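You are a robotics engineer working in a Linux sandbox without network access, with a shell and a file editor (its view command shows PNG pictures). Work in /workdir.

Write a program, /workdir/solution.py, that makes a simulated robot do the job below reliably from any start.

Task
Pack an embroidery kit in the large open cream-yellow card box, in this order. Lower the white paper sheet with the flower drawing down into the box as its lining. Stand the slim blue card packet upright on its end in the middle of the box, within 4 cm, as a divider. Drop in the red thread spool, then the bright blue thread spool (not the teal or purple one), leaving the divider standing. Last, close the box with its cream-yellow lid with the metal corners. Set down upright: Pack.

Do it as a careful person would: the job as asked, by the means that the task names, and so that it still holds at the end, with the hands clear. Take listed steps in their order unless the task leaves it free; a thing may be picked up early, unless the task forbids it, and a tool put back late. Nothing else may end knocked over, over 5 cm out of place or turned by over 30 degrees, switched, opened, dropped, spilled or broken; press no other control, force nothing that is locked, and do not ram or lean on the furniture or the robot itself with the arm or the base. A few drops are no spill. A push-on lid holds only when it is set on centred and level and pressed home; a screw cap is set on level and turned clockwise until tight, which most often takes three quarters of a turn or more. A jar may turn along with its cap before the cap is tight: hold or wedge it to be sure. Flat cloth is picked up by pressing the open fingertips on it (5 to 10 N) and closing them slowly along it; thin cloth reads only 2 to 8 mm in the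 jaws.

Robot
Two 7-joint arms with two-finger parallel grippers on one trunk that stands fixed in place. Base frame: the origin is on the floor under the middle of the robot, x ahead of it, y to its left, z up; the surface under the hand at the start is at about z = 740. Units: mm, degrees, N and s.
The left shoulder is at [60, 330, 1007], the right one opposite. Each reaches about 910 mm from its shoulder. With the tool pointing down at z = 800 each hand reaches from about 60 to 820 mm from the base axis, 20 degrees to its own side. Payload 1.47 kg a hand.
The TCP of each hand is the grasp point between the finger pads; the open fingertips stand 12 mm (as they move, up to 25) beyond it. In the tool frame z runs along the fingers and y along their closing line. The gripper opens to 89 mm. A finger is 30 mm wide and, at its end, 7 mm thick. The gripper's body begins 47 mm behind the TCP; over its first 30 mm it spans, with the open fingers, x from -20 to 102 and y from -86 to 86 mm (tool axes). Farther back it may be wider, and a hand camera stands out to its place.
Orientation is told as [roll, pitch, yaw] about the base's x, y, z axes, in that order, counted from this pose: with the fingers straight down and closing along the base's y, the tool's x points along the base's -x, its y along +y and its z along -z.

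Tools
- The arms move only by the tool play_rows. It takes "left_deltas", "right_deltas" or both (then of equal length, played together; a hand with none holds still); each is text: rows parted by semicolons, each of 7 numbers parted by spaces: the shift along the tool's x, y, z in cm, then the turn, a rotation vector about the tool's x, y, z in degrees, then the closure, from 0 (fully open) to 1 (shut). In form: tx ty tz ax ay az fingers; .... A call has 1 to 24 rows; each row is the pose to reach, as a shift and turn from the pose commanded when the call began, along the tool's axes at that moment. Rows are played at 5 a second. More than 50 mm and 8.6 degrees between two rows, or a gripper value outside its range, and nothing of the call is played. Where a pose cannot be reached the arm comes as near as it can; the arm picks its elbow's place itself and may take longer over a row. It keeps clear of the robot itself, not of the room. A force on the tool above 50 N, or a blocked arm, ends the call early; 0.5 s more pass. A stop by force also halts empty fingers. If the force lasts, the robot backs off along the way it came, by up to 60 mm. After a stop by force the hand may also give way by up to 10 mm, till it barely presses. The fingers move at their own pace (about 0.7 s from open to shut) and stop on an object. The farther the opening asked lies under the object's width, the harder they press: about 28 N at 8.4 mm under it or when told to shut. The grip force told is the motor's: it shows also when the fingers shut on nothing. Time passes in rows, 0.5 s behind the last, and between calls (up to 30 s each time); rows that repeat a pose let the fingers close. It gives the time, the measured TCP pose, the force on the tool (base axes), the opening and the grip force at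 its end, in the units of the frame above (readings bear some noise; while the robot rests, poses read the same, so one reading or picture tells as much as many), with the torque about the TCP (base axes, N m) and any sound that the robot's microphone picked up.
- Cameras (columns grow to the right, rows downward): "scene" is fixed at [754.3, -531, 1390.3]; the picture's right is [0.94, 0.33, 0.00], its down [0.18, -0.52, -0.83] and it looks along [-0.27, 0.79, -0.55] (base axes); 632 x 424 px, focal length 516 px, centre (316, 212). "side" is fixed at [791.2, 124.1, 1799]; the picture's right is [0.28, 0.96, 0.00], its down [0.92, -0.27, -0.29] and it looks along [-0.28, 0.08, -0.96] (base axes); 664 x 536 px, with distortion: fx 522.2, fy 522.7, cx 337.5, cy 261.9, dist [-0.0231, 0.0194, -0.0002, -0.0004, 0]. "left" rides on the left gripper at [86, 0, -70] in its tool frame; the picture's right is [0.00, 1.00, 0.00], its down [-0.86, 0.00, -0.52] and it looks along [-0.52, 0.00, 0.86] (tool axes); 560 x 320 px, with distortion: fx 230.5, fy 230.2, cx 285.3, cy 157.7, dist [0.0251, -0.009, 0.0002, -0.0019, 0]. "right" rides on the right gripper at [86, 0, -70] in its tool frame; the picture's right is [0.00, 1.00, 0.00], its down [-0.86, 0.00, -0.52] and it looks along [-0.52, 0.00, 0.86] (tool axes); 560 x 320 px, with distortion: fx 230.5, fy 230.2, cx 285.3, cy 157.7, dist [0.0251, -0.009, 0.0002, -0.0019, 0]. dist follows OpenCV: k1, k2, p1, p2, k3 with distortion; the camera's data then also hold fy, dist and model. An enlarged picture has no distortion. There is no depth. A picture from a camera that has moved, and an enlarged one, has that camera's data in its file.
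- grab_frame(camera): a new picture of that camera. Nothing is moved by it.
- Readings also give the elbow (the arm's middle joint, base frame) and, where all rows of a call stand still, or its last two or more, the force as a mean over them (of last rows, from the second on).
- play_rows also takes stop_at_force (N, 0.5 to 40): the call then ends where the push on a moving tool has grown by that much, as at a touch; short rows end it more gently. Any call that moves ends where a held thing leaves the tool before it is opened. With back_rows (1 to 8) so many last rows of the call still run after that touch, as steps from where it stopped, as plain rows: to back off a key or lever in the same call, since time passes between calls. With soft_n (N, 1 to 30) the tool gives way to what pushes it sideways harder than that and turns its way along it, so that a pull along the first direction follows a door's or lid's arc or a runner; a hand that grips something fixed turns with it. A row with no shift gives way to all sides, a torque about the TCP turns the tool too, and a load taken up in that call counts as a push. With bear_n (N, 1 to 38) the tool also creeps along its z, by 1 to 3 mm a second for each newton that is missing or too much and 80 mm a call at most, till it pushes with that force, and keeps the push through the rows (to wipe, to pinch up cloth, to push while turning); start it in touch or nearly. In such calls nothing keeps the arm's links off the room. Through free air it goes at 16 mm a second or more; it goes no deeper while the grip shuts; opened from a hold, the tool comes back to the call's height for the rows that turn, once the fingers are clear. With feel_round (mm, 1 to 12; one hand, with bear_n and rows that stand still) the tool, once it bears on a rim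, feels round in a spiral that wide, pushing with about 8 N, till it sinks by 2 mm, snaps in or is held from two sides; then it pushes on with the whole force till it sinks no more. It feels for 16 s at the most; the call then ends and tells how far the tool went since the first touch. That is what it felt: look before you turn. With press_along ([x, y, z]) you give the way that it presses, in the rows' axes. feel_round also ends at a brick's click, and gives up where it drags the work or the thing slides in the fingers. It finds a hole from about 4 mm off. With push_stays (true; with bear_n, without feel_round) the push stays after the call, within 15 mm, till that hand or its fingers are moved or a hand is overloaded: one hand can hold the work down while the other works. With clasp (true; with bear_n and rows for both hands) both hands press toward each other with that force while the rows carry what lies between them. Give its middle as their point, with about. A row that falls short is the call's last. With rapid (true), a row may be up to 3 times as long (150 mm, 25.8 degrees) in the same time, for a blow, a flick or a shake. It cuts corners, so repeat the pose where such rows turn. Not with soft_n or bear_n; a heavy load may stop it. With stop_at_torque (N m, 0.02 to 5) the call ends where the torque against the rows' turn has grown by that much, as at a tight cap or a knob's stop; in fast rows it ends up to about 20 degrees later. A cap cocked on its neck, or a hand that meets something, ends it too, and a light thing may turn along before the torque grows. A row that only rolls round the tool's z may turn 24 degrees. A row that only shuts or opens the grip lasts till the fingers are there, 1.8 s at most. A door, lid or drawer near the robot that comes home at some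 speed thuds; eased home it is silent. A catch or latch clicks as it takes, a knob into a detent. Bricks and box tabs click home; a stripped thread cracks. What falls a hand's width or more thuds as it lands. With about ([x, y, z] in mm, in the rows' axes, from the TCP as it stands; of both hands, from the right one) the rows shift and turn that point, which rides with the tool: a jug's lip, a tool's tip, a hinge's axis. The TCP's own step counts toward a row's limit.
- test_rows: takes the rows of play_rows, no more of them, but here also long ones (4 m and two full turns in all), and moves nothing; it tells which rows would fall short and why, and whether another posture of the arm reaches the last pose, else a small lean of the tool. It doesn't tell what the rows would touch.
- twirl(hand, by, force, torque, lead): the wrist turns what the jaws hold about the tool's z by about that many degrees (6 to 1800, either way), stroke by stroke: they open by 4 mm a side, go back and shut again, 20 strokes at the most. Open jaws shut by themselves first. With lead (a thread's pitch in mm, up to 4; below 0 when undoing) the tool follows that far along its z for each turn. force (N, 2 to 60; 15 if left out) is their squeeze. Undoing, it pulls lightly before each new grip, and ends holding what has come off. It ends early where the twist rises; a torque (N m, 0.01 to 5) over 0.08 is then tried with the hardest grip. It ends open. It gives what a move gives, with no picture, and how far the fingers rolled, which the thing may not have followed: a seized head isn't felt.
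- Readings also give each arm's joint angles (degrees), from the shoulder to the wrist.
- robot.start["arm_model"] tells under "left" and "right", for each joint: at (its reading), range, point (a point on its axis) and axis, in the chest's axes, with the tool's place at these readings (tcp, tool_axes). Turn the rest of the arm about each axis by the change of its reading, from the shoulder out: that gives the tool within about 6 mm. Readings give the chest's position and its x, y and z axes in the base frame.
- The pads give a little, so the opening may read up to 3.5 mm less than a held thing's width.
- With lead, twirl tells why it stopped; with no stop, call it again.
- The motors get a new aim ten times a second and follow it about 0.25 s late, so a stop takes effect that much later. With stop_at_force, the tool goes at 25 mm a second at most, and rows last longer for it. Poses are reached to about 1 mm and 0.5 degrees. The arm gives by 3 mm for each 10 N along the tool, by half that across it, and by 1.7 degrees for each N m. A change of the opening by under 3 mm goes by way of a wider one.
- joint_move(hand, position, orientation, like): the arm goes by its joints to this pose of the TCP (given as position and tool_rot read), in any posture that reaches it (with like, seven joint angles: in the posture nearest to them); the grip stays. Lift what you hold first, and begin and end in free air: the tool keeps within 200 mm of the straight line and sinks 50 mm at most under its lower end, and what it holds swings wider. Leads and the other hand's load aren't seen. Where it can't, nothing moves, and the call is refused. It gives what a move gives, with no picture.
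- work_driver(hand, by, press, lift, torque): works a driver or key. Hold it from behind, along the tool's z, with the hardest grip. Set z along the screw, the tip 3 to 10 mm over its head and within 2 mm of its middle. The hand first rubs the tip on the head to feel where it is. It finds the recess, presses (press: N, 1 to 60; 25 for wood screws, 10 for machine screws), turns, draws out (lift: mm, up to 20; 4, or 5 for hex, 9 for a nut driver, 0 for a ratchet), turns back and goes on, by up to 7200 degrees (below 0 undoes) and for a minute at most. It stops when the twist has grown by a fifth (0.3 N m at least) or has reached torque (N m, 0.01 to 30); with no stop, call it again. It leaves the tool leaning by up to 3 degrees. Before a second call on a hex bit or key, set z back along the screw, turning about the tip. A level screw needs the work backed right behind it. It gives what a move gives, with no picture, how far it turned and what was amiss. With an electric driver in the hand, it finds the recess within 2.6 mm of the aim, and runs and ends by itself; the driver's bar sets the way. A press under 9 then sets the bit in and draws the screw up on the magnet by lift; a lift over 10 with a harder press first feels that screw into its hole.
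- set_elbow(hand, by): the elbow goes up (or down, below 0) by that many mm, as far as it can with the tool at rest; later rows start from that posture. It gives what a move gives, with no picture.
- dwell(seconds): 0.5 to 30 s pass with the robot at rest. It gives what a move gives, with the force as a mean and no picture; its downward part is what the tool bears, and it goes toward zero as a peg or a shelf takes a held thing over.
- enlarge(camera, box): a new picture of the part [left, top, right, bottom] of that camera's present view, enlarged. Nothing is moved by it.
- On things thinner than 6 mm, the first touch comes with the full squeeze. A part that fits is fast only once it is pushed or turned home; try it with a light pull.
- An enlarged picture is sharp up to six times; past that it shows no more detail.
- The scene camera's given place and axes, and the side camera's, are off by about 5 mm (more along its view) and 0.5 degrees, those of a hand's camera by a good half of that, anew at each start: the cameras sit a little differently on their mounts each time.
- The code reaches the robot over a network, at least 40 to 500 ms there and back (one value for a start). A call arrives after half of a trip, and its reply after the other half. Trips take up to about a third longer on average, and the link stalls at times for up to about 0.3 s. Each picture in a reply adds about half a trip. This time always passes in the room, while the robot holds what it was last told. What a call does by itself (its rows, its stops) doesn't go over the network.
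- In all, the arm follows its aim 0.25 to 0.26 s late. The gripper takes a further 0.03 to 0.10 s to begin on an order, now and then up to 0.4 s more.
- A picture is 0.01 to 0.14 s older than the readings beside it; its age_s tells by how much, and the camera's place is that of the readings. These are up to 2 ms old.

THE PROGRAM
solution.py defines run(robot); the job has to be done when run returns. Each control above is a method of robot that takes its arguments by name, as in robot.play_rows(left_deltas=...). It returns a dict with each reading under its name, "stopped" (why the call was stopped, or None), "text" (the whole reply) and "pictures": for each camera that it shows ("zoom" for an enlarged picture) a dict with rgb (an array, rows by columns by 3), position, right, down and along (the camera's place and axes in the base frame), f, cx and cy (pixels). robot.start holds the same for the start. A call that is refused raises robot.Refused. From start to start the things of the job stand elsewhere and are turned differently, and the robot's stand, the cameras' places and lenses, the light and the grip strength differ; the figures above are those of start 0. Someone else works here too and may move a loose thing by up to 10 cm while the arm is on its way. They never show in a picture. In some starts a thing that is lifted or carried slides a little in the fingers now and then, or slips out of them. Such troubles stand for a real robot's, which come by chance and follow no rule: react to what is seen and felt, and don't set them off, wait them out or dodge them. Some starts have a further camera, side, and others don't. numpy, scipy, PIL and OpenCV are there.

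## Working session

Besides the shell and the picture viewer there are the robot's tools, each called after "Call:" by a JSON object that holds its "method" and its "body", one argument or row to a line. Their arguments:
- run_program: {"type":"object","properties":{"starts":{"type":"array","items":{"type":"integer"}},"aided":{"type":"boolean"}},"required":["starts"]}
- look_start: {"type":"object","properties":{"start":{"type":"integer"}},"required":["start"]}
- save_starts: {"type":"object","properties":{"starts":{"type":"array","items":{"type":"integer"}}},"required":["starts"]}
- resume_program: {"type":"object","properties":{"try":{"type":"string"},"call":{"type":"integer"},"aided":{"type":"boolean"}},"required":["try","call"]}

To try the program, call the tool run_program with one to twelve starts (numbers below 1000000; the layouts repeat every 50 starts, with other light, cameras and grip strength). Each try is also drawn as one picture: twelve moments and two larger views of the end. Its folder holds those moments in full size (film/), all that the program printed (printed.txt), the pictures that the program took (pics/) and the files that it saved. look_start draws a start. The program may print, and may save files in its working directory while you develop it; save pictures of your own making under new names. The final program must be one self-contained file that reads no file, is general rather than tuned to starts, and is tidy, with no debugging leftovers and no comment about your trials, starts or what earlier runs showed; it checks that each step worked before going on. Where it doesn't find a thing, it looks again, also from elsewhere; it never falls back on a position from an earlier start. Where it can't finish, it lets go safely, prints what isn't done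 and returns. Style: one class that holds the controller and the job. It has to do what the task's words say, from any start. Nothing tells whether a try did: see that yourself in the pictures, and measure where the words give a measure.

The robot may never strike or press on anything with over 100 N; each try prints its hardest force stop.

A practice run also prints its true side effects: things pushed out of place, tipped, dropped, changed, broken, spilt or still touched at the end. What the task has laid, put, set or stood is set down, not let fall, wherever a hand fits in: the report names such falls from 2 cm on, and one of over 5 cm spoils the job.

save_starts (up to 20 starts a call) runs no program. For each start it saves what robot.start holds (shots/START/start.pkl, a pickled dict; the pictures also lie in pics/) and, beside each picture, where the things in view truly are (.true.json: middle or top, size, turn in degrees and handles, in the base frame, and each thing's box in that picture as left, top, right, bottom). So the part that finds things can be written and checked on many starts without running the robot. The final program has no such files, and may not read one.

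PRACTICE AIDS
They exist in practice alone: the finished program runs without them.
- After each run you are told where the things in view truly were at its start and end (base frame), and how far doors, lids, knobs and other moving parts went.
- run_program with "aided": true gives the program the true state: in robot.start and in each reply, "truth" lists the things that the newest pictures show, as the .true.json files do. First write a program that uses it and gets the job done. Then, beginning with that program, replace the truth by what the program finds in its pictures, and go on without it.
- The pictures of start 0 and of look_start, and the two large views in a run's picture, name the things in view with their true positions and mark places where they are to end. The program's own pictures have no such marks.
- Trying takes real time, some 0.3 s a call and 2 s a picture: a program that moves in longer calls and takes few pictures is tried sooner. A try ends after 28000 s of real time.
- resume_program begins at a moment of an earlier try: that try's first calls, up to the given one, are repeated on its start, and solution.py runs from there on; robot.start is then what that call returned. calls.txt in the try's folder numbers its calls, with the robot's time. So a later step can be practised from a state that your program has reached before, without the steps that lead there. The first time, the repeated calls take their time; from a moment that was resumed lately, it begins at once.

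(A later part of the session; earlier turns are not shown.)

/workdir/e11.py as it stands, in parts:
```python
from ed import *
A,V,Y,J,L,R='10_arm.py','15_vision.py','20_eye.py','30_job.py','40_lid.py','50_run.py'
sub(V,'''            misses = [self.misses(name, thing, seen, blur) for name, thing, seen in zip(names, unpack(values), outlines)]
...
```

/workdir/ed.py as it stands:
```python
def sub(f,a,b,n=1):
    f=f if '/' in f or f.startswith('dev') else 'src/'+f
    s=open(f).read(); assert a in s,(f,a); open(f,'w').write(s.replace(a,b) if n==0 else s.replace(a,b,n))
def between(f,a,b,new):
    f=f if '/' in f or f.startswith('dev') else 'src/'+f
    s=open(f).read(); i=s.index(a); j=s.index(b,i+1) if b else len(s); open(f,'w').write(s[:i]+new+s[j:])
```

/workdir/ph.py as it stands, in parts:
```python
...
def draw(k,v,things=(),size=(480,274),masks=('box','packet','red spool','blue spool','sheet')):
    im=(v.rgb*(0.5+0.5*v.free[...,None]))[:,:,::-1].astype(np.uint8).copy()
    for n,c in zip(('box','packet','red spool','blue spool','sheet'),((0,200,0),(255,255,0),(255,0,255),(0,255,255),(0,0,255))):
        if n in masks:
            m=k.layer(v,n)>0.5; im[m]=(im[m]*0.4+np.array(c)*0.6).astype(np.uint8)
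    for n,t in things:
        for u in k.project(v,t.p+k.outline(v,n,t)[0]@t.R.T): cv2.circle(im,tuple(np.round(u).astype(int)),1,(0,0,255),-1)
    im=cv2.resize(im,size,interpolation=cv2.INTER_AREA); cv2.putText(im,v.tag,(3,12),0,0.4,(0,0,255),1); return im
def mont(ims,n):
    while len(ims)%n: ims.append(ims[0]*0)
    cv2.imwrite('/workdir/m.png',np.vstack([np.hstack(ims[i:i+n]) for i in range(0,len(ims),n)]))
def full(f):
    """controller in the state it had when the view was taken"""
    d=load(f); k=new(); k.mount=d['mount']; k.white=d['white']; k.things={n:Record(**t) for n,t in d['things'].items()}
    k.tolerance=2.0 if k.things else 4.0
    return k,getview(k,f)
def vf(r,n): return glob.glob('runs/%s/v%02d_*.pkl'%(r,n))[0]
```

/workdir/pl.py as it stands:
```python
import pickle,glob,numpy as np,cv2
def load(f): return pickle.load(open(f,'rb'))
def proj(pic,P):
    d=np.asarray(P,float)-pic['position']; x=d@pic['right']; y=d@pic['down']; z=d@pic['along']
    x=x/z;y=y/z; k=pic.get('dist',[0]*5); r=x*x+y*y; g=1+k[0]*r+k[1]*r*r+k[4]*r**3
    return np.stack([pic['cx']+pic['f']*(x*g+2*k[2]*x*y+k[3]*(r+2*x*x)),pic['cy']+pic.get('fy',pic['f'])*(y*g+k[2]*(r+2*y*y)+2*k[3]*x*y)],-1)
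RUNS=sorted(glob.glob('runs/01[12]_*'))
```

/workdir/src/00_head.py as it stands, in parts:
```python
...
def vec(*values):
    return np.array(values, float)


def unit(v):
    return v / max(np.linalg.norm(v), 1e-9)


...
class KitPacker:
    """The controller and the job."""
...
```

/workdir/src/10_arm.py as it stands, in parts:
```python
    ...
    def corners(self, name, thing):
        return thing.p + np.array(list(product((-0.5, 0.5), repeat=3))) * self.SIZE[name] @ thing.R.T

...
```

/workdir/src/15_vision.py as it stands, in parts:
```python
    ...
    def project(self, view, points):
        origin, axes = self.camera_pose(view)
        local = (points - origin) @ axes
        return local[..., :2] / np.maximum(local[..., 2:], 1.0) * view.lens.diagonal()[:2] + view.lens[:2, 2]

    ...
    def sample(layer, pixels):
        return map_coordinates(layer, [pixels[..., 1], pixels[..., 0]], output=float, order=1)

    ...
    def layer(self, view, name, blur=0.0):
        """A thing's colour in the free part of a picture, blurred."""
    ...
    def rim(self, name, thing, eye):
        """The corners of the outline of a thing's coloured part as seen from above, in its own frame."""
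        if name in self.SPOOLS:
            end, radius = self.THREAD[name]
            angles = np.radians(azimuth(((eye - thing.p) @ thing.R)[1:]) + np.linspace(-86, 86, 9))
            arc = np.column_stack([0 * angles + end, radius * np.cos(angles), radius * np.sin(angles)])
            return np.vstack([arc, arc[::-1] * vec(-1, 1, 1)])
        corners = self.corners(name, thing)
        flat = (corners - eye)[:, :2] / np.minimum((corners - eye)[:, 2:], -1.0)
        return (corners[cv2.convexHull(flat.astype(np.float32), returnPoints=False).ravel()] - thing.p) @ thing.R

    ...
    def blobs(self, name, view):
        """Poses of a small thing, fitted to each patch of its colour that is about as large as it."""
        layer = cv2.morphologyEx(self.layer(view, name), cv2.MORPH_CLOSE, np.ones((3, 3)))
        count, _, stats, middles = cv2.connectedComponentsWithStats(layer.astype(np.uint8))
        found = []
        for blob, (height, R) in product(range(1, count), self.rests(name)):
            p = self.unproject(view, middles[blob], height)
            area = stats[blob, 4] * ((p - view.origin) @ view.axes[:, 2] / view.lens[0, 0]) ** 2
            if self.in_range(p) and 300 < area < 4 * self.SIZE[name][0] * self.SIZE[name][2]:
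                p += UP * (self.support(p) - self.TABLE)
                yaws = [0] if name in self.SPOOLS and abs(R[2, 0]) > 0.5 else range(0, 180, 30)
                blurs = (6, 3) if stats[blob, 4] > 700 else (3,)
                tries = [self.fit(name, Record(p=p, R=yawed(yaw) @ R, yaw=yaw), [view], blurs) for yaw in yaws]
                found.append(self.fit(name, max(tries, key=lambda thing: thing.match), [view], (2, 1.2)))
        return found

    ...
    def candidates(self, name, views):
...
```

Call:
{"method": "run_program", "body": {
  "starts": [119,120,121,122,123,124,125,126,127,128],
  "aided": true
}}

```text
start 119: the program ran to its end; ended at 253 s after 108 calls; force stops 0; side effects: none; picture: runs/058_start119/film.png
truly, at the start (base frame, mm): pattern sheet middle [430.0, 250.0, 740.0]; cream storage box middle [687.0, 123.0, 802.0], turned 90.0 degrees; bead pack middle [656.0, 317.0, 795.0], turned 34.0 degrees; cream storage box top [687.0, 123.0, 744.0], turned 90.0 degrees; thread spool middle [400.0, 400.0, 755.0], turned -105.0 degrees; thread spool middle [400.0, 480.0, 755.0], turned -105.0 degrees; cream storage box lid middle [380.0, -50.0, 835.0], turned 0.0 degrees; archive box lid middle [380.0, -50.0, 806.0], turned 0.0 degrees; archive box middle [380.0, -50.0, 778.0], turned 0.0 degrees; lint roller middle [560.0, 660.0, 766.0], turned -85.0 degrees
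truly, at the end (base frame, mm): pattern sheet middle [688.0, 104.0, 747.0]; cream storage box middle [687.0, 123.0, 802.0], turned 90.0 degrees; bead pack middle [702.0, 120.0, 799.0], turned 89.0 degrees; cream storage box top [687.0, 123.0, 744.0], turned 90.0 degrees; thread spool middle [617.0, 189.0, 759.0], turned -94.0 degrees; thread spool middle [599.0, 91.0, 759.0], turned 119.0 degrees; cream storage box lid middle [380.0, -50.0, 835.0], turned 0.0 degrees; lint roller middle [560.0, 660.0, 766.0], turned -85.0 degrees
truly, parts that move: teal iron dial turns from 0 (shut) to 270 (open) degrees: 0 at the start, 0 to 0 on the way, 0 at the end
red spool landed [617. 189. 759.] [ 66.  70. -43.] tilt 90; blue spool landed [479. 381. 755.] [258. 208. -47.] tilt 90; end [  2. -18. -58.] [15. -3. -3.] [-70.  66. -43.] [-88. -32. -43.] tilt 0 [1, 1, 1, 2]
The kit is packed and the box is closed.

start 120: the program ran to its end; ended at 745 s after 442 calls; force stops 0; side effects: none; picture: runs/058_start120/film.png
truly, at the start (base frame, mm): pattern sheet middle [480.0, 250.0, 740.0]; cream storage box middle [748.0, 153.0, 802.0], turned 12.0 degrees; bead pack middle [661.0, 373.0, 795.0], turned 170.0 degrees; cream storage box top [748.0, 153.0, 744.0], turned 12.0 degrees; thread spool middle [450.0, 400.0, 755.0], turned -105.0 degrees; thread spool middle [450.0, 480.0, 755.0], turned -105.0 degrees; cream storage box lid middle [430.0, -50.0, 835.0], turned 0.0 degrees; archive box lid middle [430.0, -50.0, 806.0], turned 0.0 degrees; archive box middle [430.0, -50.0, 778.0], turned 0.0 degrees
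truly, at the end (base frame, mm): pattern sheet middle [734.0, 153.0, 748.0]; cream storage box middle [748.0, 153.0, 802.0], turned 12.0 degrees; bead pack middle [752.0, 140.0, 799.0], turned -177.0 degrees; cream storage box top [748.0, 153.0, 744.0], turned 12.0 degrees; thread spool middle [709.0, 247.0, 759.0], turned -19.0 degrees; thread spool middle [745.0, 235.0, 772.0], turned -4.0 degrees; cream storage box lid middle [430.0, -50.0, 835.0], turned 0.0 degrees; lint roller middle [610.0, 660.0, 766.0], turned -85.0 degrees
truly, parts that move: teal iron dial turns from 0 (shut) to 270 (open) degrees: 0 at the start, 0 to 0 on the way, 0 at the end
red spool landed [469. 340. 755.] [-234.  241.  -47.] tilt 90; blue spool landed [531. 432. 768.] [-154.  318.  -34.] tilt 0; Setback: the blue spool is not to be seen.
Setback: the blue spool is not to be seen.
Setback: the blue spool is not to be seen.
Setback: the blue spool is not to be seen.
Not done: blue spool, lid.

start 121: the program ran to its end; ended at 527 s after 339 calls; force stops 0; side effects: none; picture: runs/058_start121/film.png
truly, at the start (base frame, mm): pattern sheet middle [380.0, 250.0, 740.0]; cream storage box middle [625.0, 132.0, 802.0], turned -169.0 degrees; bead pack middle [401.0, 616.0, 795.0], turned 103.0 degrees; cream storage box top [625.0, 132.0, 744.0], turned -169.0 degrees; thread spool middle [350.0, 400.0, 755.0], turned -105.0 degrees; thread spool middle [350.0, 480.0, 755.0], turned -105.0 degrees; cream storage box lid middle [330.0, -50.0, 835.0], turned 0.0 degrees; archive box lid middle [330.0, -50.0, 806.0], turned 0.0 degrees; archive box middle [330.0, -50.0, 778.0], turned 0.0 degrees; lint roller middle [510.0, 660.0, 766.0], turned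 -85.0 degrees; sponge middle [600.0, 610.0, 756.0]
truly, at the end (base frame, mm): pattern sheet middle [612.0, 129.0, 748.0]; cream storage box middle [625.0, 132.0, 802.0], turned -169.0 degrees; bead pack middle [629.0, 118.0, 799.0], turned 11.0 degrees; cream storage box top [625.0, 132.0, 744.0], turned -169.0 degrees; thread spool middle [644.0, 30.0, 772.0], turned 173.0 degrees; thread spool middle [608.0, 210.0, 759.0], turned 101.0 degrees; cream storage box lid middle [330.0, -50.0, 835.0], turned 0.0 degrees; lint roller middle [510.0, 660.0, 766.0], turned -85.0 degrees; sponge middle [600.0, 610.0, 756.0]
truly, parts that move: teal iron dial turns from 0 (shut) to 270 (open) degrees: 0 at the start, 0 to 0 on the way, 0 at the end
red spool landed [437. 316. 768.] [ 149. -216.  -34.] tilt 0; blue spool landed [477. 314. 755.] [ 111. -207.  -47.] tilt 90; end [-13.  -4. -58.] [  4. -14.  -3.] [  19. -102.  -30.] [-17.  78. -43.] tilt 0 [1, 1, 2, 2]
The kit is packed and the box is closed.

start 122: the program ran to its end; ended at 323 s after 162 calls; force stops 0; side effects: none; picture: runs/058_start122/film.png
truly, at the start (base frame, mm): pattern sheet middle [430.0, 200.0, 740.0]; cream storage box middle [698.0, 75.0, 802.0], turned 168.0 degrees; bead pack middle [502.0, 465.0, 795.0], turned -145.0 degrees; cream storage box top [698.0, 75.0, 744.0], turned 168.0 degrees; thread spool middle [400.0, 350.0, 755.0], turned -105.0 degrees; thread spool middle [400.0, 430.0, 755.0], turned -105.0 degrees; cream storage box lid middle [380.0, -100.0, 835.0], turned 0.0 degrees; archive box lid middle [380.0, -100.0, 806.0], turned 0.0 degrees; archive box middle [380.0, -100.0, 778.0], turned 0.0 degrees
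truly, at the end (base frame, mm): pattern sheet middle [684.0, 78.0, 749.0]; cream storage box middle [698.0, 75.0, 802.0], turned 168.0 degrees; bead pack middle [697.0, 60.0, 799.0], turned 168.0 degrees; cream storage box top [698.0, 75.0, 744.0], turned 168.0 degrees; thread spool middle [706.0, 164.0, 759.0], turned 152.0 degrees; thread spool middle [679.0, -29.0, 759.0], turned -176.0 degrees; cream storage box lid middle [380.0, -100.0, 835.0], turned 0.0 degrees; lint roller middle [560.0, 610.0, 766.0], turned -85.0 degrees; sponge middle [650.0, 560.0, 756.0]
truly, parts that move: teal iron dial turns from 0 (shut) to 270 (open) degrees: 0 at the start, 0 to 0 on the way, 0 at the end
red spool landed [462. 234. 755.] [ 264. -106.  -47.] tilt 90; blue spool landed [412. 414. 755.] [ 350. -272.  -47.] tilt 90; end [-14.   2. -58.] [ -1. -15.  -3.] [  8.  89. -43.] [ -19. -104.  -43.] tilt 0 [1, 2, 2, 2]
The kit is packed and the box is closed.

start 123: the program ran to its end; ended at 252 s after 116 calls; force stops 0; side effects: none; picture: runs/058_start123/film.png
truly, at the start (base frame, mm): pattern sheet middle [380.0, 300.0, 740.0]; cream storage box middle [639.0, 251.0, 802.0], turned 88.0 degrees; bead pack middle [302.0, 361.0, 795.0], turned 106.0 degrees; cream storage box top [639.0, 251.0, 744.0], turned 88.0 degrees; thread spool middle [350.0, 450.0, 755.0], turned -105.0 degrees; thread spool middle [350.0, 530.0, 755.0], turned -105.0 degrees; cream storage box lid middle [330.0, 0.0, 835.0], turned 0.0 degrees; archive box lid middle [330.0, 0.0, 806.0], turned 0.0 degrees; archive box middle [330.0, 0.0, 778.0], turned 0.0 degrees
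truly, at the end (base frame, mm): pattern sheet middle [638.0, 233.0, 750.0]; cream storage box middle [639.0, 251.0, 802.0], turned 88.0 degrees; bead pack middle [652.0, 250.0, 799.0], turned 86.0 degrees; cream storage box top [639.0, 251.0, 744.0], turned 88.0 degrees; thread spool middle [572.0, 297.0, 759.0], turned -54.0 degrees; thread spool middle [625.0, 222.0, 760.0], turned -170.0 degrees; cream storage box lid middle [330.0, 0.0, 835.0], turned 0.0 degrees; lint roller middle [510.0, 710.0, 766.0], turned -85.0 degrees
truly, parts that move: teal iron dial turns from 0 (shut) to 270 (open) degrees: 0 at the start, 0 to 0 on the way, 0 at the end
red spool landed [573. 296. 759.] [ 43.  68. -43.] tilt 90; blue spool landed [625. 222. 760.] [-29.  13. -42.] tilt 89; end [ -0. -19. -58.] [13. -1. -3.] [-67.  46. -43.] [-14. -29. -42.] tilt 0 [1, 1, 1, 1]
The kit is packed and the box is closed.

start 124: the program ran to its end; ended at 211 s after 97 calls; force stops 0; side effects: none; picture: runs/058_start124/film.png
truly, at the start (base frame, mm): pattern sheet middle [430.0, 250.0, 740.0]; cream storage box middle [690.0, 170.0, 802.0], turned 0.0 degrees; bead pack middle [519.0, 483.0, 795.0], turned -117.0 degrees; cream storage box top [690.0, 170.0, 744.0], turned 0.0 degrees; thread spool middle [400.0, 400.0, 755.0], turned -105.0 degrees; thread spool middle [400.0, 480.0, 755.0], turned -105.0 degrees; cream storage box lid middle [380.0, -50.0, 835.0], turned 0.0 degrees; archive box lid middle [380.0, -50.0, 806.0], turned 0.0 degrees; archive box middle [380.0, -50.0, 778.0], turned 0.0 degrees; lint roller middle [560.0, 660.0, 766.0], turned -85.0 degrees
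truly, at the end (base frame, mm): pattern sheet middle [677.0, 173.0, 749.0]; cream storage box middle [690.0, 170.0, 802.0], turned 0.0 degrees; bead pack middle [686.0, 156.0, 799.0], turned 179.0 degrees; cream storage box top [690.0, 170.0, 744.0], turned 0.0 degrees; thread spool middle [594.0, 239.0, 759.0], turned 0.0 degrees; thread spool middle [710.0, 288.0, 759.0], turned -63.0 degrees; cream storage box lid middle [380.0, -50.0, 835.0], turned 0.0 degrees; lint roller middle [560.0, 660.0, 766.0], turned -85.0 degrees
truly, parts that move: teal iron dial turns from 0 (shut) to 270 (open) degrees: 0 at the start, 0 to 0 on the way, 0 at the end
red spool landed [593. 239. 759.] [-97.  69. -43.] tilt 90; blue spool landed [710. 288. 759.] [ 20. 118. -43.] tilt 90; end [-12.   2. -58.] [ -4. -14.  -3.] [-96.  69. -43.] [ 20. 118. -43.] tilt 0 [1, 1, 1, 1]
The kit is packed and the box is closed.

start 125: the program ran to its end; ended at 278 s after 117 calls; force stops 0; side effects: none; picture: runs/058_start125/film.png
truly, at the start (base frame, mm): pattern sheet middle [380.0, 300.0, 740.0]; cream storage box middle [631.0, 185.0, 802.0], turned 85.0 degrees; bead pack middle [465.0, 464.0, 795.0], turned -135.0 degrees; cream storage box top [631.0, 185.0, 744.0], turned 85.0 degrees; thread spool middle [350.0, 450.0, 755.0], turned -105.0 degrees; thread spool middle [350.0, 530.0, 755.0], turned -105.0 degrees; cream storage box lid middle [330.0, 0.0, 835.0], turned 0.0 degrees; archive box lid middle [330.0, 0.0, 806.0], turned 0.0 degrees; archive box middle [330.0, 0.0, 778.0], turned 0.0 degrees
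truly, at the end (base frame, mm): pattern sheet middle [628.0, 167.0, 748.0]; cream storage box middle [631.0, 185.0, 802.0], turned 85.0 degrees; bead pack middle [648.0, 181.0, 799.0], turned -95.0 degrees; cream storage box top [631.0, 185.0, 744.0], turned 85.0 degrees; thread spool middle [586.0, 241.0, 759.0], turned 99.0 degrees; thread spool middle [725.0, 176.0, 759.0], turned 85.0 degrees; cream storage box lid middle [330.0, 0.0, 835.0], turned 0.0 degrees; lint roller middle [510.0, 710.0, 766.0], turned -85.0 degrees
truly, parts that move: teal iron dial turns from 0 (shut) to 270 (open) degrees: 0 at the start, 0 to 0 on the way, 0 at the end
red spool landed [586. 241. 759.] [ 52.  50. -43.] tilt 90; blue spool landed [407. 430. 755.] [225. 245. -47.] tilt 90; end [ -2. -18. -58.] [17. -4. -3.] [-45.  56. -43.] [ 94.  -9. -43.] tilt 0 [1, 1, 1, 2]
The kit is packed and the box is closed.

start 126: the program ran to its end; ended at 569 s after 329 calls; force stops 0; side effects: none; picture: runs/058_start126/film.png
truly, at the start (base frame, mm): pattern sheet middle [480.0, 250.0, 740.0]; cream storage box middle [740.0, 170.0, 802.0], turned 0.0 degrees; bead pack middle [415.0, 545.0, 795.0], turned 114.0 degrees; cream storage box top [740.0, 170.0, 744.0], turned 0.0 degrees; thread spool middle [450.0, 400.0, 755.0], turned -105.0 degrees; thread spool middle [450.0, 480.0, 755.0], turned -105.0 degrees; cream storage box lid middle [430.0, -50.0, 835.0], turned 0.0 degrees; archive box lid middle [430.0, -50.0, 806.0], turned 0.0 degrees; lint roller middle [610.0, 660.0, 766.0], turned -85.0 degrees; archive box middle [430.0, -50.0, 778.0], turned 0.0 degrees
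truly, at the end (base frame, mm): pattern sheet middle [725.0, 171.0, 747.0]; cream storage box middle [740.0, 170.0, 802.0], turned 0.0 degrees; bead pack middle [738.0, 155.0, 799.0], turned 180.0 degrees; cream storage box top [740.0, 170.0, 744.0], turned 0.0 degrees; thread spool middle [739.0, 65.0, 772.0], turned -162.0 degrees; thread spool middle [743.0, 261.0, 759.0], turned 164.0 degrees; cream storage box lid middle [430.0, -50.0, 835.0], turned 0.0 degrees; lint roller middle [610.0, 660.0, 766.0], turned -85.0 degrees
truly, parts that move: teal iron dial turns from 0 (shut) to 270 (open) degrees: 0 at the start, 0 to 0 on the way, 0 at the end
red spool landed [490. 368. 768.] [-250.  198.  -34.] tilt 180; blue spool landed [488. 438. 755.] [-252.  268.  -47.] tilt 90; end [-15.  -0. -58.] [ -2. -15.  -3.] [  -1. -105.  -30.] [  3.  91. -43.] tilt 0 [1, 4, 2, 2]
The kit is packed and the box is closed.

start 127: the program ran to its end; ended at 210 s after 90 calls; force stops 0; side effects: none; picture: runs/058_start127/film.png
truly, at the start (base frame, mm): pattern sheet middle [480.0, 200.0, 740.0]; cream storage box middle [740.0, 120.0, 802.0], turned 0.0 degrees; bead pack middle [519.0, 537.0, 795.0], turned -45.0 degrees; cream storage box top [740.0, 120.0, 744.0], turned 0.0 degrees; thread spool middle [450.0, 350.0, 755.0], turned -105.0 degrees; thread spool middle [450.0, 430.0, 755.0], turned -105.0 degrees; cream storage box lid middle [430.0, -100.0, 835.0], turned 0.0 degrees; archive box lid middle [430.0, -100.0, 806.0], turned 0.0 degrees; archive box middle [430.0, -100.0, 778.0], turned 0.0 degrees
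truly, at the end (base frame, mm): pattern sheet middle [726.0, 132.0, 748.0]; cream storage box middle [740.0, 120.0, 802.0], turned 0.0 degrees; bead pack middle [744.0, 111.0, 799.0], turned -177.0 degrees; cream storage box top [740.0, 120.0, 744.0], turned 0.0 degrees; thread spool middle [721.0, 137.0, 759.0], turned 118.0 degrees; thread spool middle [682.0, 168.0, 759.0], turned 80.0 degrees; cream storage box lid middle [430.0, -100.0, 835.0], turned 0.0 degrees; lint roller middle [610.0, 610.0, 766.0], turned -85.0 degrees
truly, parts that move: teal iron dial turns from 0 (shut) to 270 (open) degrees: 0 at the start, 0 to 0 on the way, 0 at the end
red spool landed [720. 139. 760.] [-20.  19. -42.] tilt 91; blue spool landed [682. 168. 759.] [-58.  48. -43.] tilt 90; end [-14.  10. -58.] [ 4. -9. -3.] [-19.  17. -43.] [-58.  48. -43.] tilt 0 [1, 1, 1, 1]
The kit is packed and the box is closed.

start 128: the program ran to its end; ended at 273 s after 139 calls; force stops 0; side effects: none; picture: runs/058_start128/film.png
truly, at the start (base frame, mm): pattern sheet middle [380.0, 250.0, 740.0]; cream storage box middle [640.0, 170.0, 802.0], turned 0.0 degrees; bead pack middle [269.0, 490.0, 795.0], turned -36.0 degrees; cream storage box top [640.0, 170.0, 744.0], turned 0.0 degrees; thread spool middle [350.0, 400.0, 755.0], turned -105.0 degrees; thread spool middle [350.0, 480.0, 755.0], turned -105.0 degrees; cream storage box lid middle [330.0, -50.0, 835.0], turned 0.0 degrees; archive box lid middle [330.0, -50.0, 806.0], turned 0.0 degrees; archive box middle [330.0, -50.0, 778.0], turned 0.0 degrees; lint roller middle [510.0, 660.0, 766.0], turned -85.0 degrees
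truly, at the end (base frame, mm): pattern sheet middle [629.0, 170.0, 746.0]; cream storage box middle [640.0, 170.0, 802.0], turned 0.0 degrees; bead pack middle [646.0, 154.0, 799.0], turned -180.0 degrees; cream storage box top [640.0, 170.0, 744.0], turned 0.0 degrees; thread spool middle [594.0, 196.0, 759.0], turned 86.0 degrees; thread spool middle [563.0, 255.0, 759.0], turned -80.0 degrees; cream storage box lid middle [330.0, -50.0, 835.0], turned 0.0 degrees; lint roller middle [510.0, 660.0, 766.0], turned -85.0 degrees; sponge middle [600.0, 610.0, 756.0]
truly, parts that move: teal iron dial turns from 0 (shut) to 270 (open) degrees: 0 at the start, 0 to 0 on the way, 0 at the end
red spool landed [594. 196. 759.] [-46.  26. -43.] tilt 90; blue spool landed [563. 255. 759.] [-77.  85. -43.] tilt 90; end [-11.  -1. -58.] [  6. -16.  -3.] [-46.  26. -43.] [-77.  85. -43.] tilt 0 [1, 2, 1, 1]
The kit is packed and the box is closed.
```

```bash
cd /workdir; for s in 120; do awk '/DROPPED/{c++} c>=1' runs/058_start$s/log.txt | sed 's/  */ /g; s/ cpu.*//' | cut -c1-150 | head -75; done
```

```text
 170.2 #70 DROPPED
 173.8 #73 see box [14] [748. 154.7 802. ] 13 m 0 s 0 err [-0. 1.7 0. 0.8]
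 173.8 #73 see packet [14] [751.9 141.5 799. ] 182 m 0.81 s 1.0 err [-0.1 1.5 0. -0.8]
 173.8 #73 MISS red spool [14]
 178.5 #76 see red spool [15] [467.4 341.6 755. ] 3 m 0.83 s 0.82 err [ -1.6 1.6 0. -20.9]
 178.5 #76 DONE ['packet', 'sheet'] [ 21 -29 -21 147 -17 41 12]
 178.5 #76 plan grasp the red spool [467.4 341.6 767.3] head 3 lean 0 gap 66.0 cost 0.64 room 58.48
 180.8 #78 see red spool [16] [467.6 341.3 755. ] 3 m 0.78 s 1.0 err [ -1.4 1.3 0. -21.5]
 196.5 #83 TRUE red spool [469. 342. 977.] 24 tilt 90
 196.5 #83 plan put the red spool into the box [730.3 232.7 800.8] head 73 lean 15 gap 0 cost 11.51 room 14.0
 202.0 #84 TRUE red spool [731. 236. 977.] 24 tilt 105
 202.0 #85 see box [17] [748. 152.8 802. ] 12 m 0 s 0 err [ 0. -0.2 0. 0.5]
 204.0 #86 TRUE red spool [732. 235. 941.] 24 tilt 104
 209.6 #87 TRUE red spool [732. 234. 823.] 24 tilt 105
 211.8 #88 TRUE red spool [731. 235. 789.] 24 tilt 105
 215.3 #90 TRUE red spool [711. 246. 759.] 24 tilt 90
 222.8 #94 see box [18] [748.4 155. 802. ] 13 m 0 s 0 err [0.4 2. 0. 0.8]
 222.8 #94 see packet [18] [752.3 141.9 799. ] 184 m 0.8 s 1.0 err [0.3 1.9 0. 1.4]
 222.8 #94 see red spool [18] [711.3 248.2 759. ] 71 m 0.83 s 1.0 err [ 0.3 2.2 0. 47.2]
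 222.8 #94 DONE ['packet', 'red spool', 'sheet'] [20 20 -7 74 3 65 -1]
 222.8 #94 plan grasp the blue spool [450. 482.1 767.3] head 24 lean 0 gap 66.0 cost 0.64 room 99.0
 228.6 #97 see blue spool [19] [448.8 481. 755. ] 24 m 0.78 s 1.0 err [-1.2 1. 0. 0. ]
 244.4 #102 TRUE blue spool [449. 483. 976.] 24 tilt 90
 246.4 #103 TRUE blue spool [486. 440. 978.] 24 tilt 86
 247.4 #104 TRUE blue spool [484. 441. 975.] 24 tilt 87
 249.0 #105 TRUE blue spool [531. 432. 768.] 24 tilt 0
 249.0 #105 text heard: thud
 252.5 #107 DROPPED
 257.1 #110 see box [20] [748.5 154.8 802. ] 13 m 0 s 0 err [0.5 1.8 0. 0.9]
 257.1 #110 see packet [20] [752.6 141.5 799. ] 183 m 0.81 s 1.0 err [0.6 1.5 0. 0.3]
 257.1 #110 see red spool [20] [711.8 248. 759. ] 72 m 0.84 s 1.0 err [ 0.8 2. 0. 48.3]
 257.1 #110 MISS blue spool [20]
 263.1 #113 MISS blue spool [21]
 269.2 #117 MISS blue spool [22]
 276.0 #121 MISS blue spool [23]
 280.9 #125 MISS blue spool [24]
 285.8 #129 MISS blue spool [25]
 290.5 #133 MISS blue spool [26]
 295.1 #137 MISS blue spool [27]
 299.9 #141 MISS blue spool [28]
 304.5 #145 MISS blue spool [29]
 311.0 #149 MISS blue spool [30]
 316.6 #153 MISS blue spool [31]
 322.1 #157 MISS blue spool [32]
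 329.5 #161 MISS blue spool [33]
 335.6 #165 MISS blue spool [34]
 335.6 #165 SETBACK find < inspect < inspect < pack < work the blue spool is not to be seen
 339.9 #169 see box [35] [748.5 154.6 802. ] 13 m 0 s 0 err [0.5 1.6 0. 0.8]
 339.9 #169 see packet [35] [752.6 141.2 799. ] 184 m 0.79 s 1.0 err [0.6 1.2 0. 1.2]
 339.9 #169 see red spool [35] [711.9 247.7 759. ] 74 m 0.84 s 1.0 err [ 0.9 1.7 0. 49.6]
 339.9 #169 MISS blue spool [35]
 345.0 #172 MISS blue spool [36]
 350.2 #176 MISS blue spool [37]
 357.2 #180 MISS blue spool [38]
 361.8 #184 MISS blue spool [39]
 367.3 #188 MISS blue spool [40]
 374.1 #192 MISS blue spool [41]
 378.7 #196 MISS blue spool [42]
 383.5 #200 MISS blue spool [43]
 388.1 #204 see blue spool [44] [531.6 439.9 755. ] -101 m 0.67 s 1.0 err [ 0.6 7.9 -13. 54.6]
 388.1 #204 DONE ['packet', 'red spool', 'sheet'] [ 50 -24 -13 144 -9 39 6]
 388.1 #204 plan grasp the blue spool [531.9 441.6 769.5] head -101 lean 10 gap 66.0 cost 0.04 room 99.0
 395.3 #208 MISS blue spool [45]
 402.4 #212 MISS blue spool [46]
 407.7 #216 MISS blue spool [47]
 414.7 #220 MISS blue spool [48]
 419.7 #224 MISS blue spool [49]
 424.6 #228 MISS blue spool [50]
 429.1 #232 MISS blue spool [51]
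 433.8 #236 MISS blue spool [52]
 438.4 #240 MISS blue spool [53]
 442.9 #244 see blue spool [54] [531.1 438.7 755. ] -102 m 0.67 s 1.0 err [ 0.1 6.7 -13. 54.1]
 464.2 #252 TRUE blue spool [529. 433. 989.] 24 tilt 0
 464.2 #252 plan put the blue spool into the box [730.7 232.6 813.5] head 88 lean 0 gap 0 cost 14.72 room 11.5
 474.0 #253 TRUE blue spool [719. 256. 988.] 24 tilt 11
```

```bash
cd /workdir; for s in 121 126; do echo == $s; awk '/DROPPED/{c++} c==1' runs/058_start$s/log.txt | grep -v "TRUE\|lined\|see box\|see packet" | sed 's/  */ /g; s/ cpu.*//' | cut -c1-130 | awk '/MISS/{printf "%s ",$NF; next}{print}' | head -30; done
```

```text
== 121
 158.2 #70 DROPPED
[15] [16] [17] [18] [19]  184.5 #92 see red spool [20] [436.7 315.3 768. ] 1 m 0.7 s 1.0 err [ -0.3 -0.7 0. -22.9]
 184.5 #92 DONE ['packet', 'sheet'] [-18 -32 -11 150 -10 40 8]
 184.5 #92 plan grasp the red spool [436.7 317. 779. ] head -89 lean 10 gap 66.0 cost 0.04 room 30.52
[21] [22] [23] [24] [25] [26] [27]  226.2 #124 see red spool [28] [436.8 316.4 768. ] 0 m 0.7 s 1.0 err [ -0.2 0.4 0. -23.8]
 244.8 #132 plan put the red spool into the box [643.4 38.9 805.5] head -79 lean 15 gap 0 cost 3.56 room 15.28
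[29] [31] [32] [33] [34] [35] [36] [37] [38] [39] [40] [41] [42] [43]  331.1 #197 see red spool [44] [643.2 29. 772. ] 21 m 0.71 s 0.99 err [-0.8 -1. 0. -3.5]
 331.1 #197 DONE ['packet', 'red spool', 'sheet'] [ 19 22 -29 96 15 45 -10]
 331.1 #197 plan grasp the blue spool [350. 480.3 767.3] head 23 lean 0 gap 66.0 cost 1.01 room 99.0
 336.9 #201 see blue spool [45] [349.5 480.2 755. ] 204 m 0.75 s 1.0 err [-0.5 0.2 0. -0.2]
 356.4 #209 text heard: thud
== 126
 292.3 #143 DROPPED
[28] [29] [30] [31] [32]  319.2 #165 see red spool [33] [489.4 367.8 768. ] 0 m 0.69 s 1.0 err [ -0.6 -0.2 0. -24.1]
 319.2 #165 DONE ['packet', 'sheet'] [-38 -31 8 150 7 40 -6]
 319.2 #165 plan grasp the red spool [489.4 366. 779. ] head 90 lean 10 gap 66.0 cost 0.04 room 57.55
[34] [35] [36] [37] [38]  347.0 #188 see red spool [39] [489.3 367.1 768. ] 0 m 0.68 s 1.0 err [ -0.7 -0.9 0. -23.8]
 364.8 #196 plan put the red spool into the box [739.4 75.8 805.5] head -75 lean 15 gap 0 cost 7.4 room 12.63
[40] [42] [43] [44] [45] [46] [47] [48]  428.9 #237 see red spool [49] [738.6 63.9 772. ] 4 m 0.74 s 1.0 err [ -0.4 -1.1 0. -20.4]
 428.9 #237 DONE ['packet', 'red spool', 'sheet'] [-81 44 100 119 -58 58 38]
 428.9 #237 plan grasp the blue spool [448.7 481. 767.3] head 25 lean 0 gap 66.0 cost 0.64 room 99.0
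 435.1 #241 see blue spool [50] [448.9 479.3 755. ] 204 m 0.77 s 1.0 err [-1.1 -0.7 0. -0.1]
 450.6 #248 text heard: thud
```

```bash
cd /workdir; cat ph.py | head -50; cat > t8.py <<'E'
from ph import *
ims=[]
for r,name,ns in (('058_start120','blue spool',(21,22,23,44,45,56,57,58)),('058_start121','red spool',(16,17,18,20,21,29,31,32))):
    for n in ns:
        k,v=full(vf(r,n)); d=pickle.load(open(vf(r,n),'rb')); T=d['truth'][name]
        c=k.project(v,T['p']).astype(int); 
        pad=lambda a:cv2.copyMakeBorder(a,200,200,200,200,0)[c[1]+170:c[1]+230,c[0]+170:c[0]+230]
        a=cv2.resize(pad(v.rgb.astype(np.uint8))[:,:,::-1],(180,180),interpolation=cv2.INTER_CUBIC); b=cv2.resize(pad((k.layer(v,name)*255).astype(np.uint8)),(180,180),interpolation=0)
        el=np.degrees(np.arcsin(unit(v.origin-T['p'])[2]))
        cv2.putText(a,'%d el%d'%(n,el),(2,12),0,0.45,(0,160,0),1)
        ims.append(np.vstack([a,cv2.cvtColor(b,8)]))
cv2.imwrite('m.png',np.vstack([np.hstack(ims[:8]),np.hstack(ims[8:])]))
E
python t8.py
```

```text
import glob,pickle,time,sys,numpy as np,cv2
exec(''.join(open(f).read() for f in sorted(glob.glob('/workdir/src/*.py'))),globals())
from pl import load
np.set_printoptions(precision=1,suppress=True,linewidth=200)
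ST=load('/workdir/shots/0/start.pkl')
def new(): return KitPacker(Record(start=ST))
def getview(k,f):
    d=load(f); k.carrying=d.get("carrying", "x" if "_box_" in f else None)
    d=load(f); k.state.update(d['state']); v=k.view(d['cam'],d['pic']); v.truth={n:Record(**t) for n,t in d['truth'].items()}; v.tag=f.split('_start')[-1][:-4]; v.state=d['state']; return v
def files(r,pat): return sorted(glob.glob(r+'/v*_'+pat+'*.pkl'))
RUNS=sorted(glob.glob('runs/01[12]_*'))
def err(t,T,per=180): return np.r_[t.p-T.p,wrapped(t.yaw-T.yaw,per)]
def draw(k,v,things=(),size=(480,274),masks=('box','packet','red spool','blue spool','sheet')):
    im=(v.rgb*(0.5+0.5*v.free[...,None]))[:,:,::-1].astype(np.uint8).copy()
    for n,c in zip(('box','packet','red spool','blue spool','sheet'),((0,200,0),(255,255,0),(255,0,255),(0,255,255),(0,0,255))):
        if n in masks:
            m=k.layer(v,n)>0.5; im[m]=(im[m]*0.4+np.array(c)*0.6).astype(np.uint8)
    for n,t in things:
        for u in k.project(v,t.p+k.outline(v,n,t)[0]@t.R.T): cv2.circle(im,tuple(np.round(u).astype(int)),1,(0,0,255),-1)
    im=cv2.resize(im,size,interpolation=cv2.INTER_AREA); cv2.putText(im,v.tag,(3,12),0,0.4,(0,0,255),1); return im
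def mont(ims,n):
    while len(ims)%n: ims.append(ims[0]*0)
    cv2.imwrite('/workdir/m.png',np.vstack([np.hstack(ims[i:i+n]) for i in range(0,len(ims),n)]))
def full(f):
    """controller in the state it had when the view was taken"""
    d=load(f); k=new(); k.mount=d['mount']; k.white=d['white']; k.things={n:Record(**t) for n,t in d['things'].items()}
    k.tolerance=2.0 if k.things else 4.0
    return k,getview(k,f)
def vf(r,n): return glob.glob('runs/%s/v%02d_*.pkl'%(r,n))[0]
```

View /workdir/m.png

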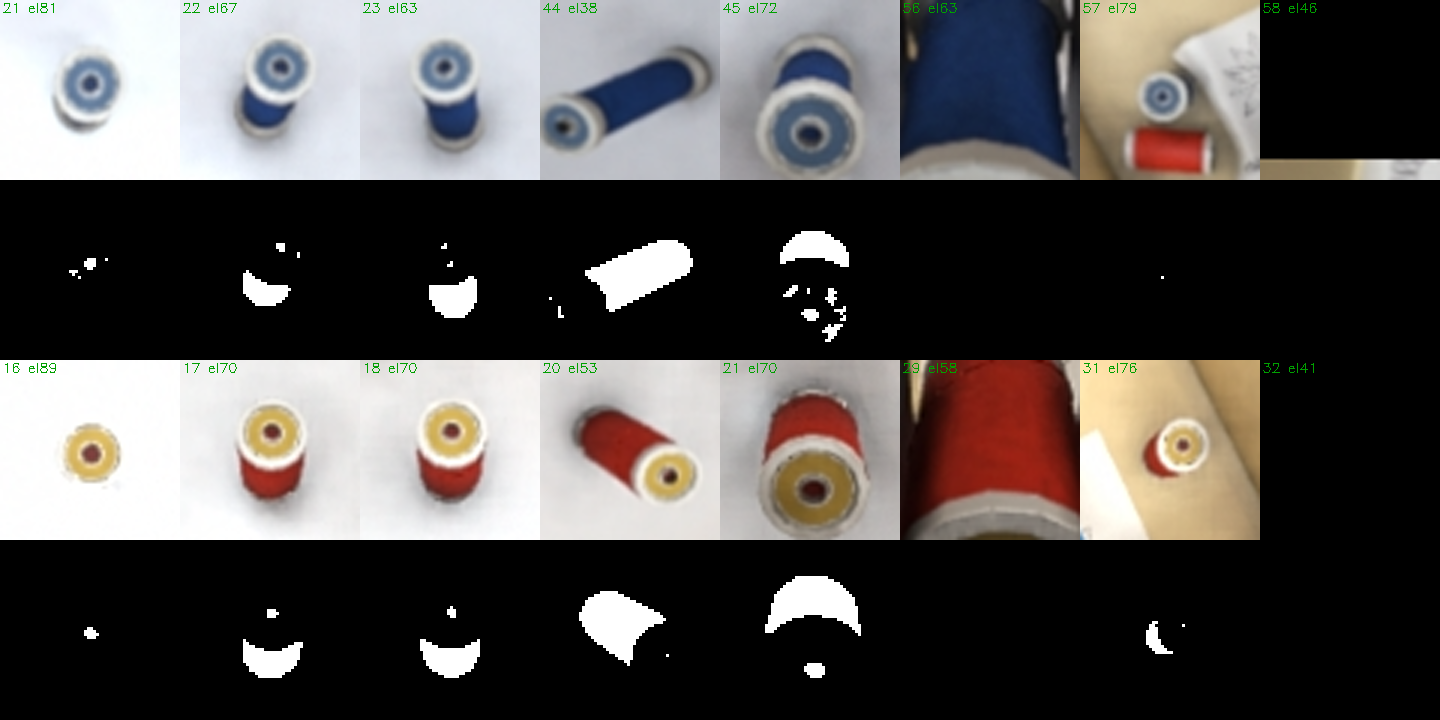

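```bash
cd /workdir; cat > t9.py <<'E'
from ph import *
import os,collections
from multiprocessing import Pool
def job(f):
    k,v=full(f); d=load(f); out=[]
    if d['pic']['rgb'].shape[0]!=320 and d['pic']['f']>300: return out
    for name in k.SPOOLS:
        if name not in d['truth'] or d['carrying']==name: continue
        T=d['truth'][name]; c=k.candidates(name,[v]); k.things.pop(name,None)
        c=[t for t in c if t.shown>=0.8]; stand=abs(T['tilt']-90)>60
        px=k.project(v,T['p']); vis=k.sample(v.free,px[None])[0]>0.99
        for t in c: t.r=t.match+0.3*t.shown-0.17*(abs(t.R[2,0])>0.5)
        good=[t for t in c if np.linalg.norm((t.p-T['p'])[:2])<25]; bad=[t for t in c if np.linalg.norm((t.p-T['p'])[:2])>=45]
        g=max([t for t in good if t.match>=0.67] or good,key=lambda t:t.r,default=None); b=max(bad,key=lambda t:t.match,default=None)
        out.append((f,name,stand,vis,np.degrees(np.arcsin(unit(v.origin-T['p'])[2])),g and (g.match,abs(g.R[2,0])>0.5,np.linalg.norm((g.p-T['p'])[:2])),b and (b.match,abs(b.R[2,0])>0.5,b.p)))
    return out
F=sorted(glob.glob('runs/058_start12[016]/v*.pkl'))[::1]+sorted(glob.glob('runs/053_*/v*.pkl')+glob.glob('runs/058_start1[12][9345]/v*.pkl'))[::2]
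R=sum(Pool(2).map(job,F,8),[]); pickle.dump(R,open(sys.argv[1],'wb'))
for name in KitPacker.SPOOLS:
    for stand in (False,True):
        r=[x for x in R if x[1]==name and x[2]==stand and x[3]]
        ok=[x for x in r if x[5] and x[5][0]>=0.67]
        print(name,'standing' if stand else 'lying','visible',len(r),'found',len(ok),'wrong rest',sum(x[5][1]!=stand for x in ok),'median match %.2f'%np.median([x[5][0] for x in ok] or [0]),'err p90 %.1f'%np.percentile([x[5][2] for x in ok] or [0],90))
        if stand: print('  ',' '.join('%d:%s'%(x[4],'%.2f%s'%(x[5][0],'' if x[5][1] else 'L') if x[5] else '-') for x in sorted(r,key=lambda x:x[4])))
    b=sorted([x for x in R if x[1]==name and x[6]],key=lambda x:-x[6][0])[:5]
    print('  false:',[(x[0][5:-10],round(x[6][0],2),x[6][1],x[6][2].round().tolist()) for x in b])
E
time python t9.py a.pkl
```

```text
multiprocessing.pool.RemoteTraceback: 
"""
Traceback (most recent call last):
  File "/workdir/t9.py", line 9, in job
    T=d['truth'][name]; c=k.candidates(name,[v]); k.things.pop(name,None)
                          ~~~~~~~~~~~~^^^^^^^^^^
  File "<string>", line 618, in candidates
  File "<string>", line 587, in blobs
  File "<string>", line 764, in in_range
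  File "<string>", line 760, in over_box
KeyError: 'box'
"""

The above exception was the direct cause of the following exception:

Traceback (most recent call last):
  File "/workdir/t9.py", line 18, in <module>
    R=sum(Pool(2).map(job,F,8),[]); pickle.dump(R,open(sys.argv[1],'wb'))
          ~~~~~~~~~~~^^^^^^^^^
KeyError: 'box'

real	1m0.964s
user	1m52.648s
sys	0m4.632s
```

```bash
cd /workdir; sed -i "s/k,v=full(f); d=load(f); out=\[\]/k,v=full(f); d=load(f); out=[]; k.things.setdefault('box',Record(**d['truth']['box']))/" t9.py; python t9.py a.pkl; cat > e12.py <<'E'
from ed import *
A,V,Y,J,L,R='10_arm.py','15_vision.py','20_eye.py','30_job.py','40_lid.py','50_run.py'
between(V,'''            end, radius = self.THREAD[name]''','''        corners = self.corners(name, thing)''','''            (end, radius), eye = self.THREAD[name], (eye - thing.p) @ thing.R
            toward, aside = unit(eye * vec(0, 1, 1)), unit(np.cross(vec(1, 0, 0), eye))
            arcs = []
            for sign in (1, -1):
                # The flange that faces the eye hides a part of the thread.
                edge = self.SIZE[name][1] / 2 if sign * eye[0] > end else radius
                arcs += [vec(sign * end, 0, 0) + aside * offset + toward * np.sqrt(edge**2 - offset**2)
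                         for offset in sign * radius * np.sin(np.radians(np.linspace(-86, 86, 9)))]
            return np.array(arcs)
''')
sub(V,'300 < area <','(130 if name in self.SPOOLS else 300) < area <')
E
python e12.py; python t9.py b.pkl
```

```text
red spool lying visible 181 found 132 wrong rest 1 median match 0.81 err p90 3.4
red spool standing visible 58 found 11 wrong rest 0 median match 0.74 err p90 1.5
   20:0.80 38:0.74 38:0.77 38:0.71 40:- 45:- 45:- 45:- 48:0.40L 48:0.40L 48:0.42L 50:0.74 50:0.74 50:0.74 52:0.67 53:0.70 55:0.70 58:0.69 59:0.68 68:0.57 69:0.58 69:- 69:- 69:0.50 69:- 69:0.46 69:0.47 70:0.48 70:0.47 70:0.23L 70:0.51 70:- 70:0.23L 70:0.50 70:0.23L 70:0.24L 71:0.23L 75:- 76:- 76:- 76:- 76:- 76:- 76:- 76:- 85:- 85:- 86:- 86:- 86:- 88:- 89:- 89:- 89:- 89:- 89:- 89:- 89:-
  false: [('053_start87/v17_', np.float64(0.57), np.False_, [160.0, 703.0, 755.0]), ('053_start118/v16_', np.float64(0.53), np.False_, [201.0, 715.0, 755.0]), ('053_start117/v15_', np.float64(0.49), np.False_, [200.0, 667.0, 755.0]), ('058_start121/v09_', np.float64(0.49), np.False_, [198.0, 551.0, 755.0]), ('058_start121/v45_', np.float64(0.48), np.False_, [149.0, 667.0, 755.0])]
blue spool lying visible 192 found 158 wrong rest 3 median match 0.77 err p90 3.1
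blue spool standing visible 47 found 1 wrong rest 0 median match 0.67 err p90 3.1
   38:0.66L 38:0.66L 38:0.67 41:- 41:- 41:- 42:- 43:- 43:- 45:0.52L 46:0.38L 46:0.38L 46:0.33L 55:- 55:0.27L 55:0.29L 55:0.27L 60:0.32L 60:0.32L 61:- 61:- 61:- 63:0.25L 63:0.26L 63:0.47 63:0.47 63:0.45 65:- 65:- 65:- 67:- 67:- 69:- 69:- 69:- 69:- 71:- 72:- 74:- 74:- 74:- 79:- 79:- 79:- 81:- 81:- 88:-
  false: [('058_start121/v12_', np.float64(0.64), np.False_, [167.0, 471.0, 755.0]), ('053_start117/v09_', np.float64(0.63), np.False_, [249.0, 668.0, 755.0]), ('058_start119/v17_', np.float64(0.6), np.False_, [202.0, 590.0, 755.0]), ('053_start86/v16_', np.float64(0.57), np.False_, [190.0, 665.0, 755.0]), ('058_start120/v19_', np.float64(0.57), np.False_, [196.0, 667.0, 755.0])]
red spool lying visible 181 found 137 wrong rest 3 median match 0.83 err p90 3.5
red spool standing visible 58 found 14 wrong rest 0 median match 0.78 err p90 1.8
   20:0.84 38:0.77 38:0.78 38:0.74 40:- 45:- 45:- 45:- 48:0.43L 48:0.43L 48:0.44L 50:0.80 50:0.80 50:0.80 52:0.75 53:0.77 55:0.79 58:0.79 59:0.78 68:0.67 69:0.68 69:0.38 69:0.22L 69:0.58 69:0.44 69:0.55 69:0.55 70:0.57 70:0.56 70:0.62 70:0.60 70:0.42 70:0.67 70:0.59 70:0.55 70:0.61 71:0.60 75:0.40 76:0.38 76:0.21L 76:0.21L 76:0.20L 76:0.19L 76:0.19L 76:0.18L 85:- 85:- 86:- 86:- 86:- 88:- 89:- 89:- 89:- 89:- 89:- 89:- 89:-
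  false: [('053_start87/v17_', np.float64(0.59), np.False_, [160.0, 703.0, 755.0]), ('058_start120/v16_', np.float64(0.55), np.False_, [285.0, 550.0, 755.0]), ('053_start118/v16_', np.float64(0.54), np.False_, [201.0, 715.0, 755.0]), ('058_start121/v09_', np.float64(0.5), np.False_, [198.0, 550.0, 755.0]), ('053_start117/v15_', np.float64(0.49), np.False_, [200.0, 667.0, 755.0])]
blue spool lying visible 192 found 161 wrong rest 2 median match 0.80 err p90 3.2
blue spool standing visible 47 found 11 wrong rest 3 median match 0.73 err p90 3.4
   38:0.74L 38:0.73L 38:0.73L 41:- 41:- 41:- 42:- 43:- 43:- 45:0.85 46:0.40L 46:0.43L 46:0.42L 55:- 55:0.53 55:0.54 55:0.55 60:0.68 60:0.70 61:0.19L 61:0.20L 61:0.20L 63:0.63 63:0.69 63:0.74 63:0.74 63:0.71 65:0.66 65:0.68 65:0.62 67:0.57 67:0.54 69:- 69:0.49 69:- 69:- 71:0.24L 72:0.50 74:- 74:- 74:- 79:- 79:- 79:- 81:- 81:- 88:-
  false: [('058_start121/v12_', np.float64(0.73), np.False_, [166.0, 467.0, 755.0]), ('053_start117/v09_', np.float64(0.66), np.False_, [249.0, 666.0, 755.0]), ('058_start119/v17_', np.float64(0.65), np.False_, [201.0, 589.0, 755.0]), ('058_start120/v07_', np.float64(0.62), np.False_, [246.0, 569.0, 755.0]), ('058_start120/v19_', np.float64(0.6), np.False_, [196.0, 666.0, 755.0])]
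```

```bash
cd /workdir; python - <<'E'
from ph import *
ims=[]
for r,n,p in (('058_start121',12,(166,467,755)),('053_start117',9,(249,666,755)),('058_start119',17,(201,589,755)),('053_start87',17,(160,703,755))):
    k,v=full(vf(r,n)); im=draw(k,v,[],size=(560,320),masks=()); c=k.project(v,vec(*p)); cv2.circle(im,tuple(c.astype(int)),28,(0,255,0),1); ims.append(im)
    print(r,n,v.truth['blue spool'].p,v.truth['red spool'].p,k.carrying)
mont(ims,2)
E
```

```text
058_start121 12 [350. 480. 755.] [350. 400. 755.] packet
053_start117 9 [400. 480. 755.] [400. 400. 755.] None
058_start119 17 [479. 381. 755.] [617. 189. 759.] None
053_start87 17 [350. 530. 755.] [637. 109. 759.] None
```

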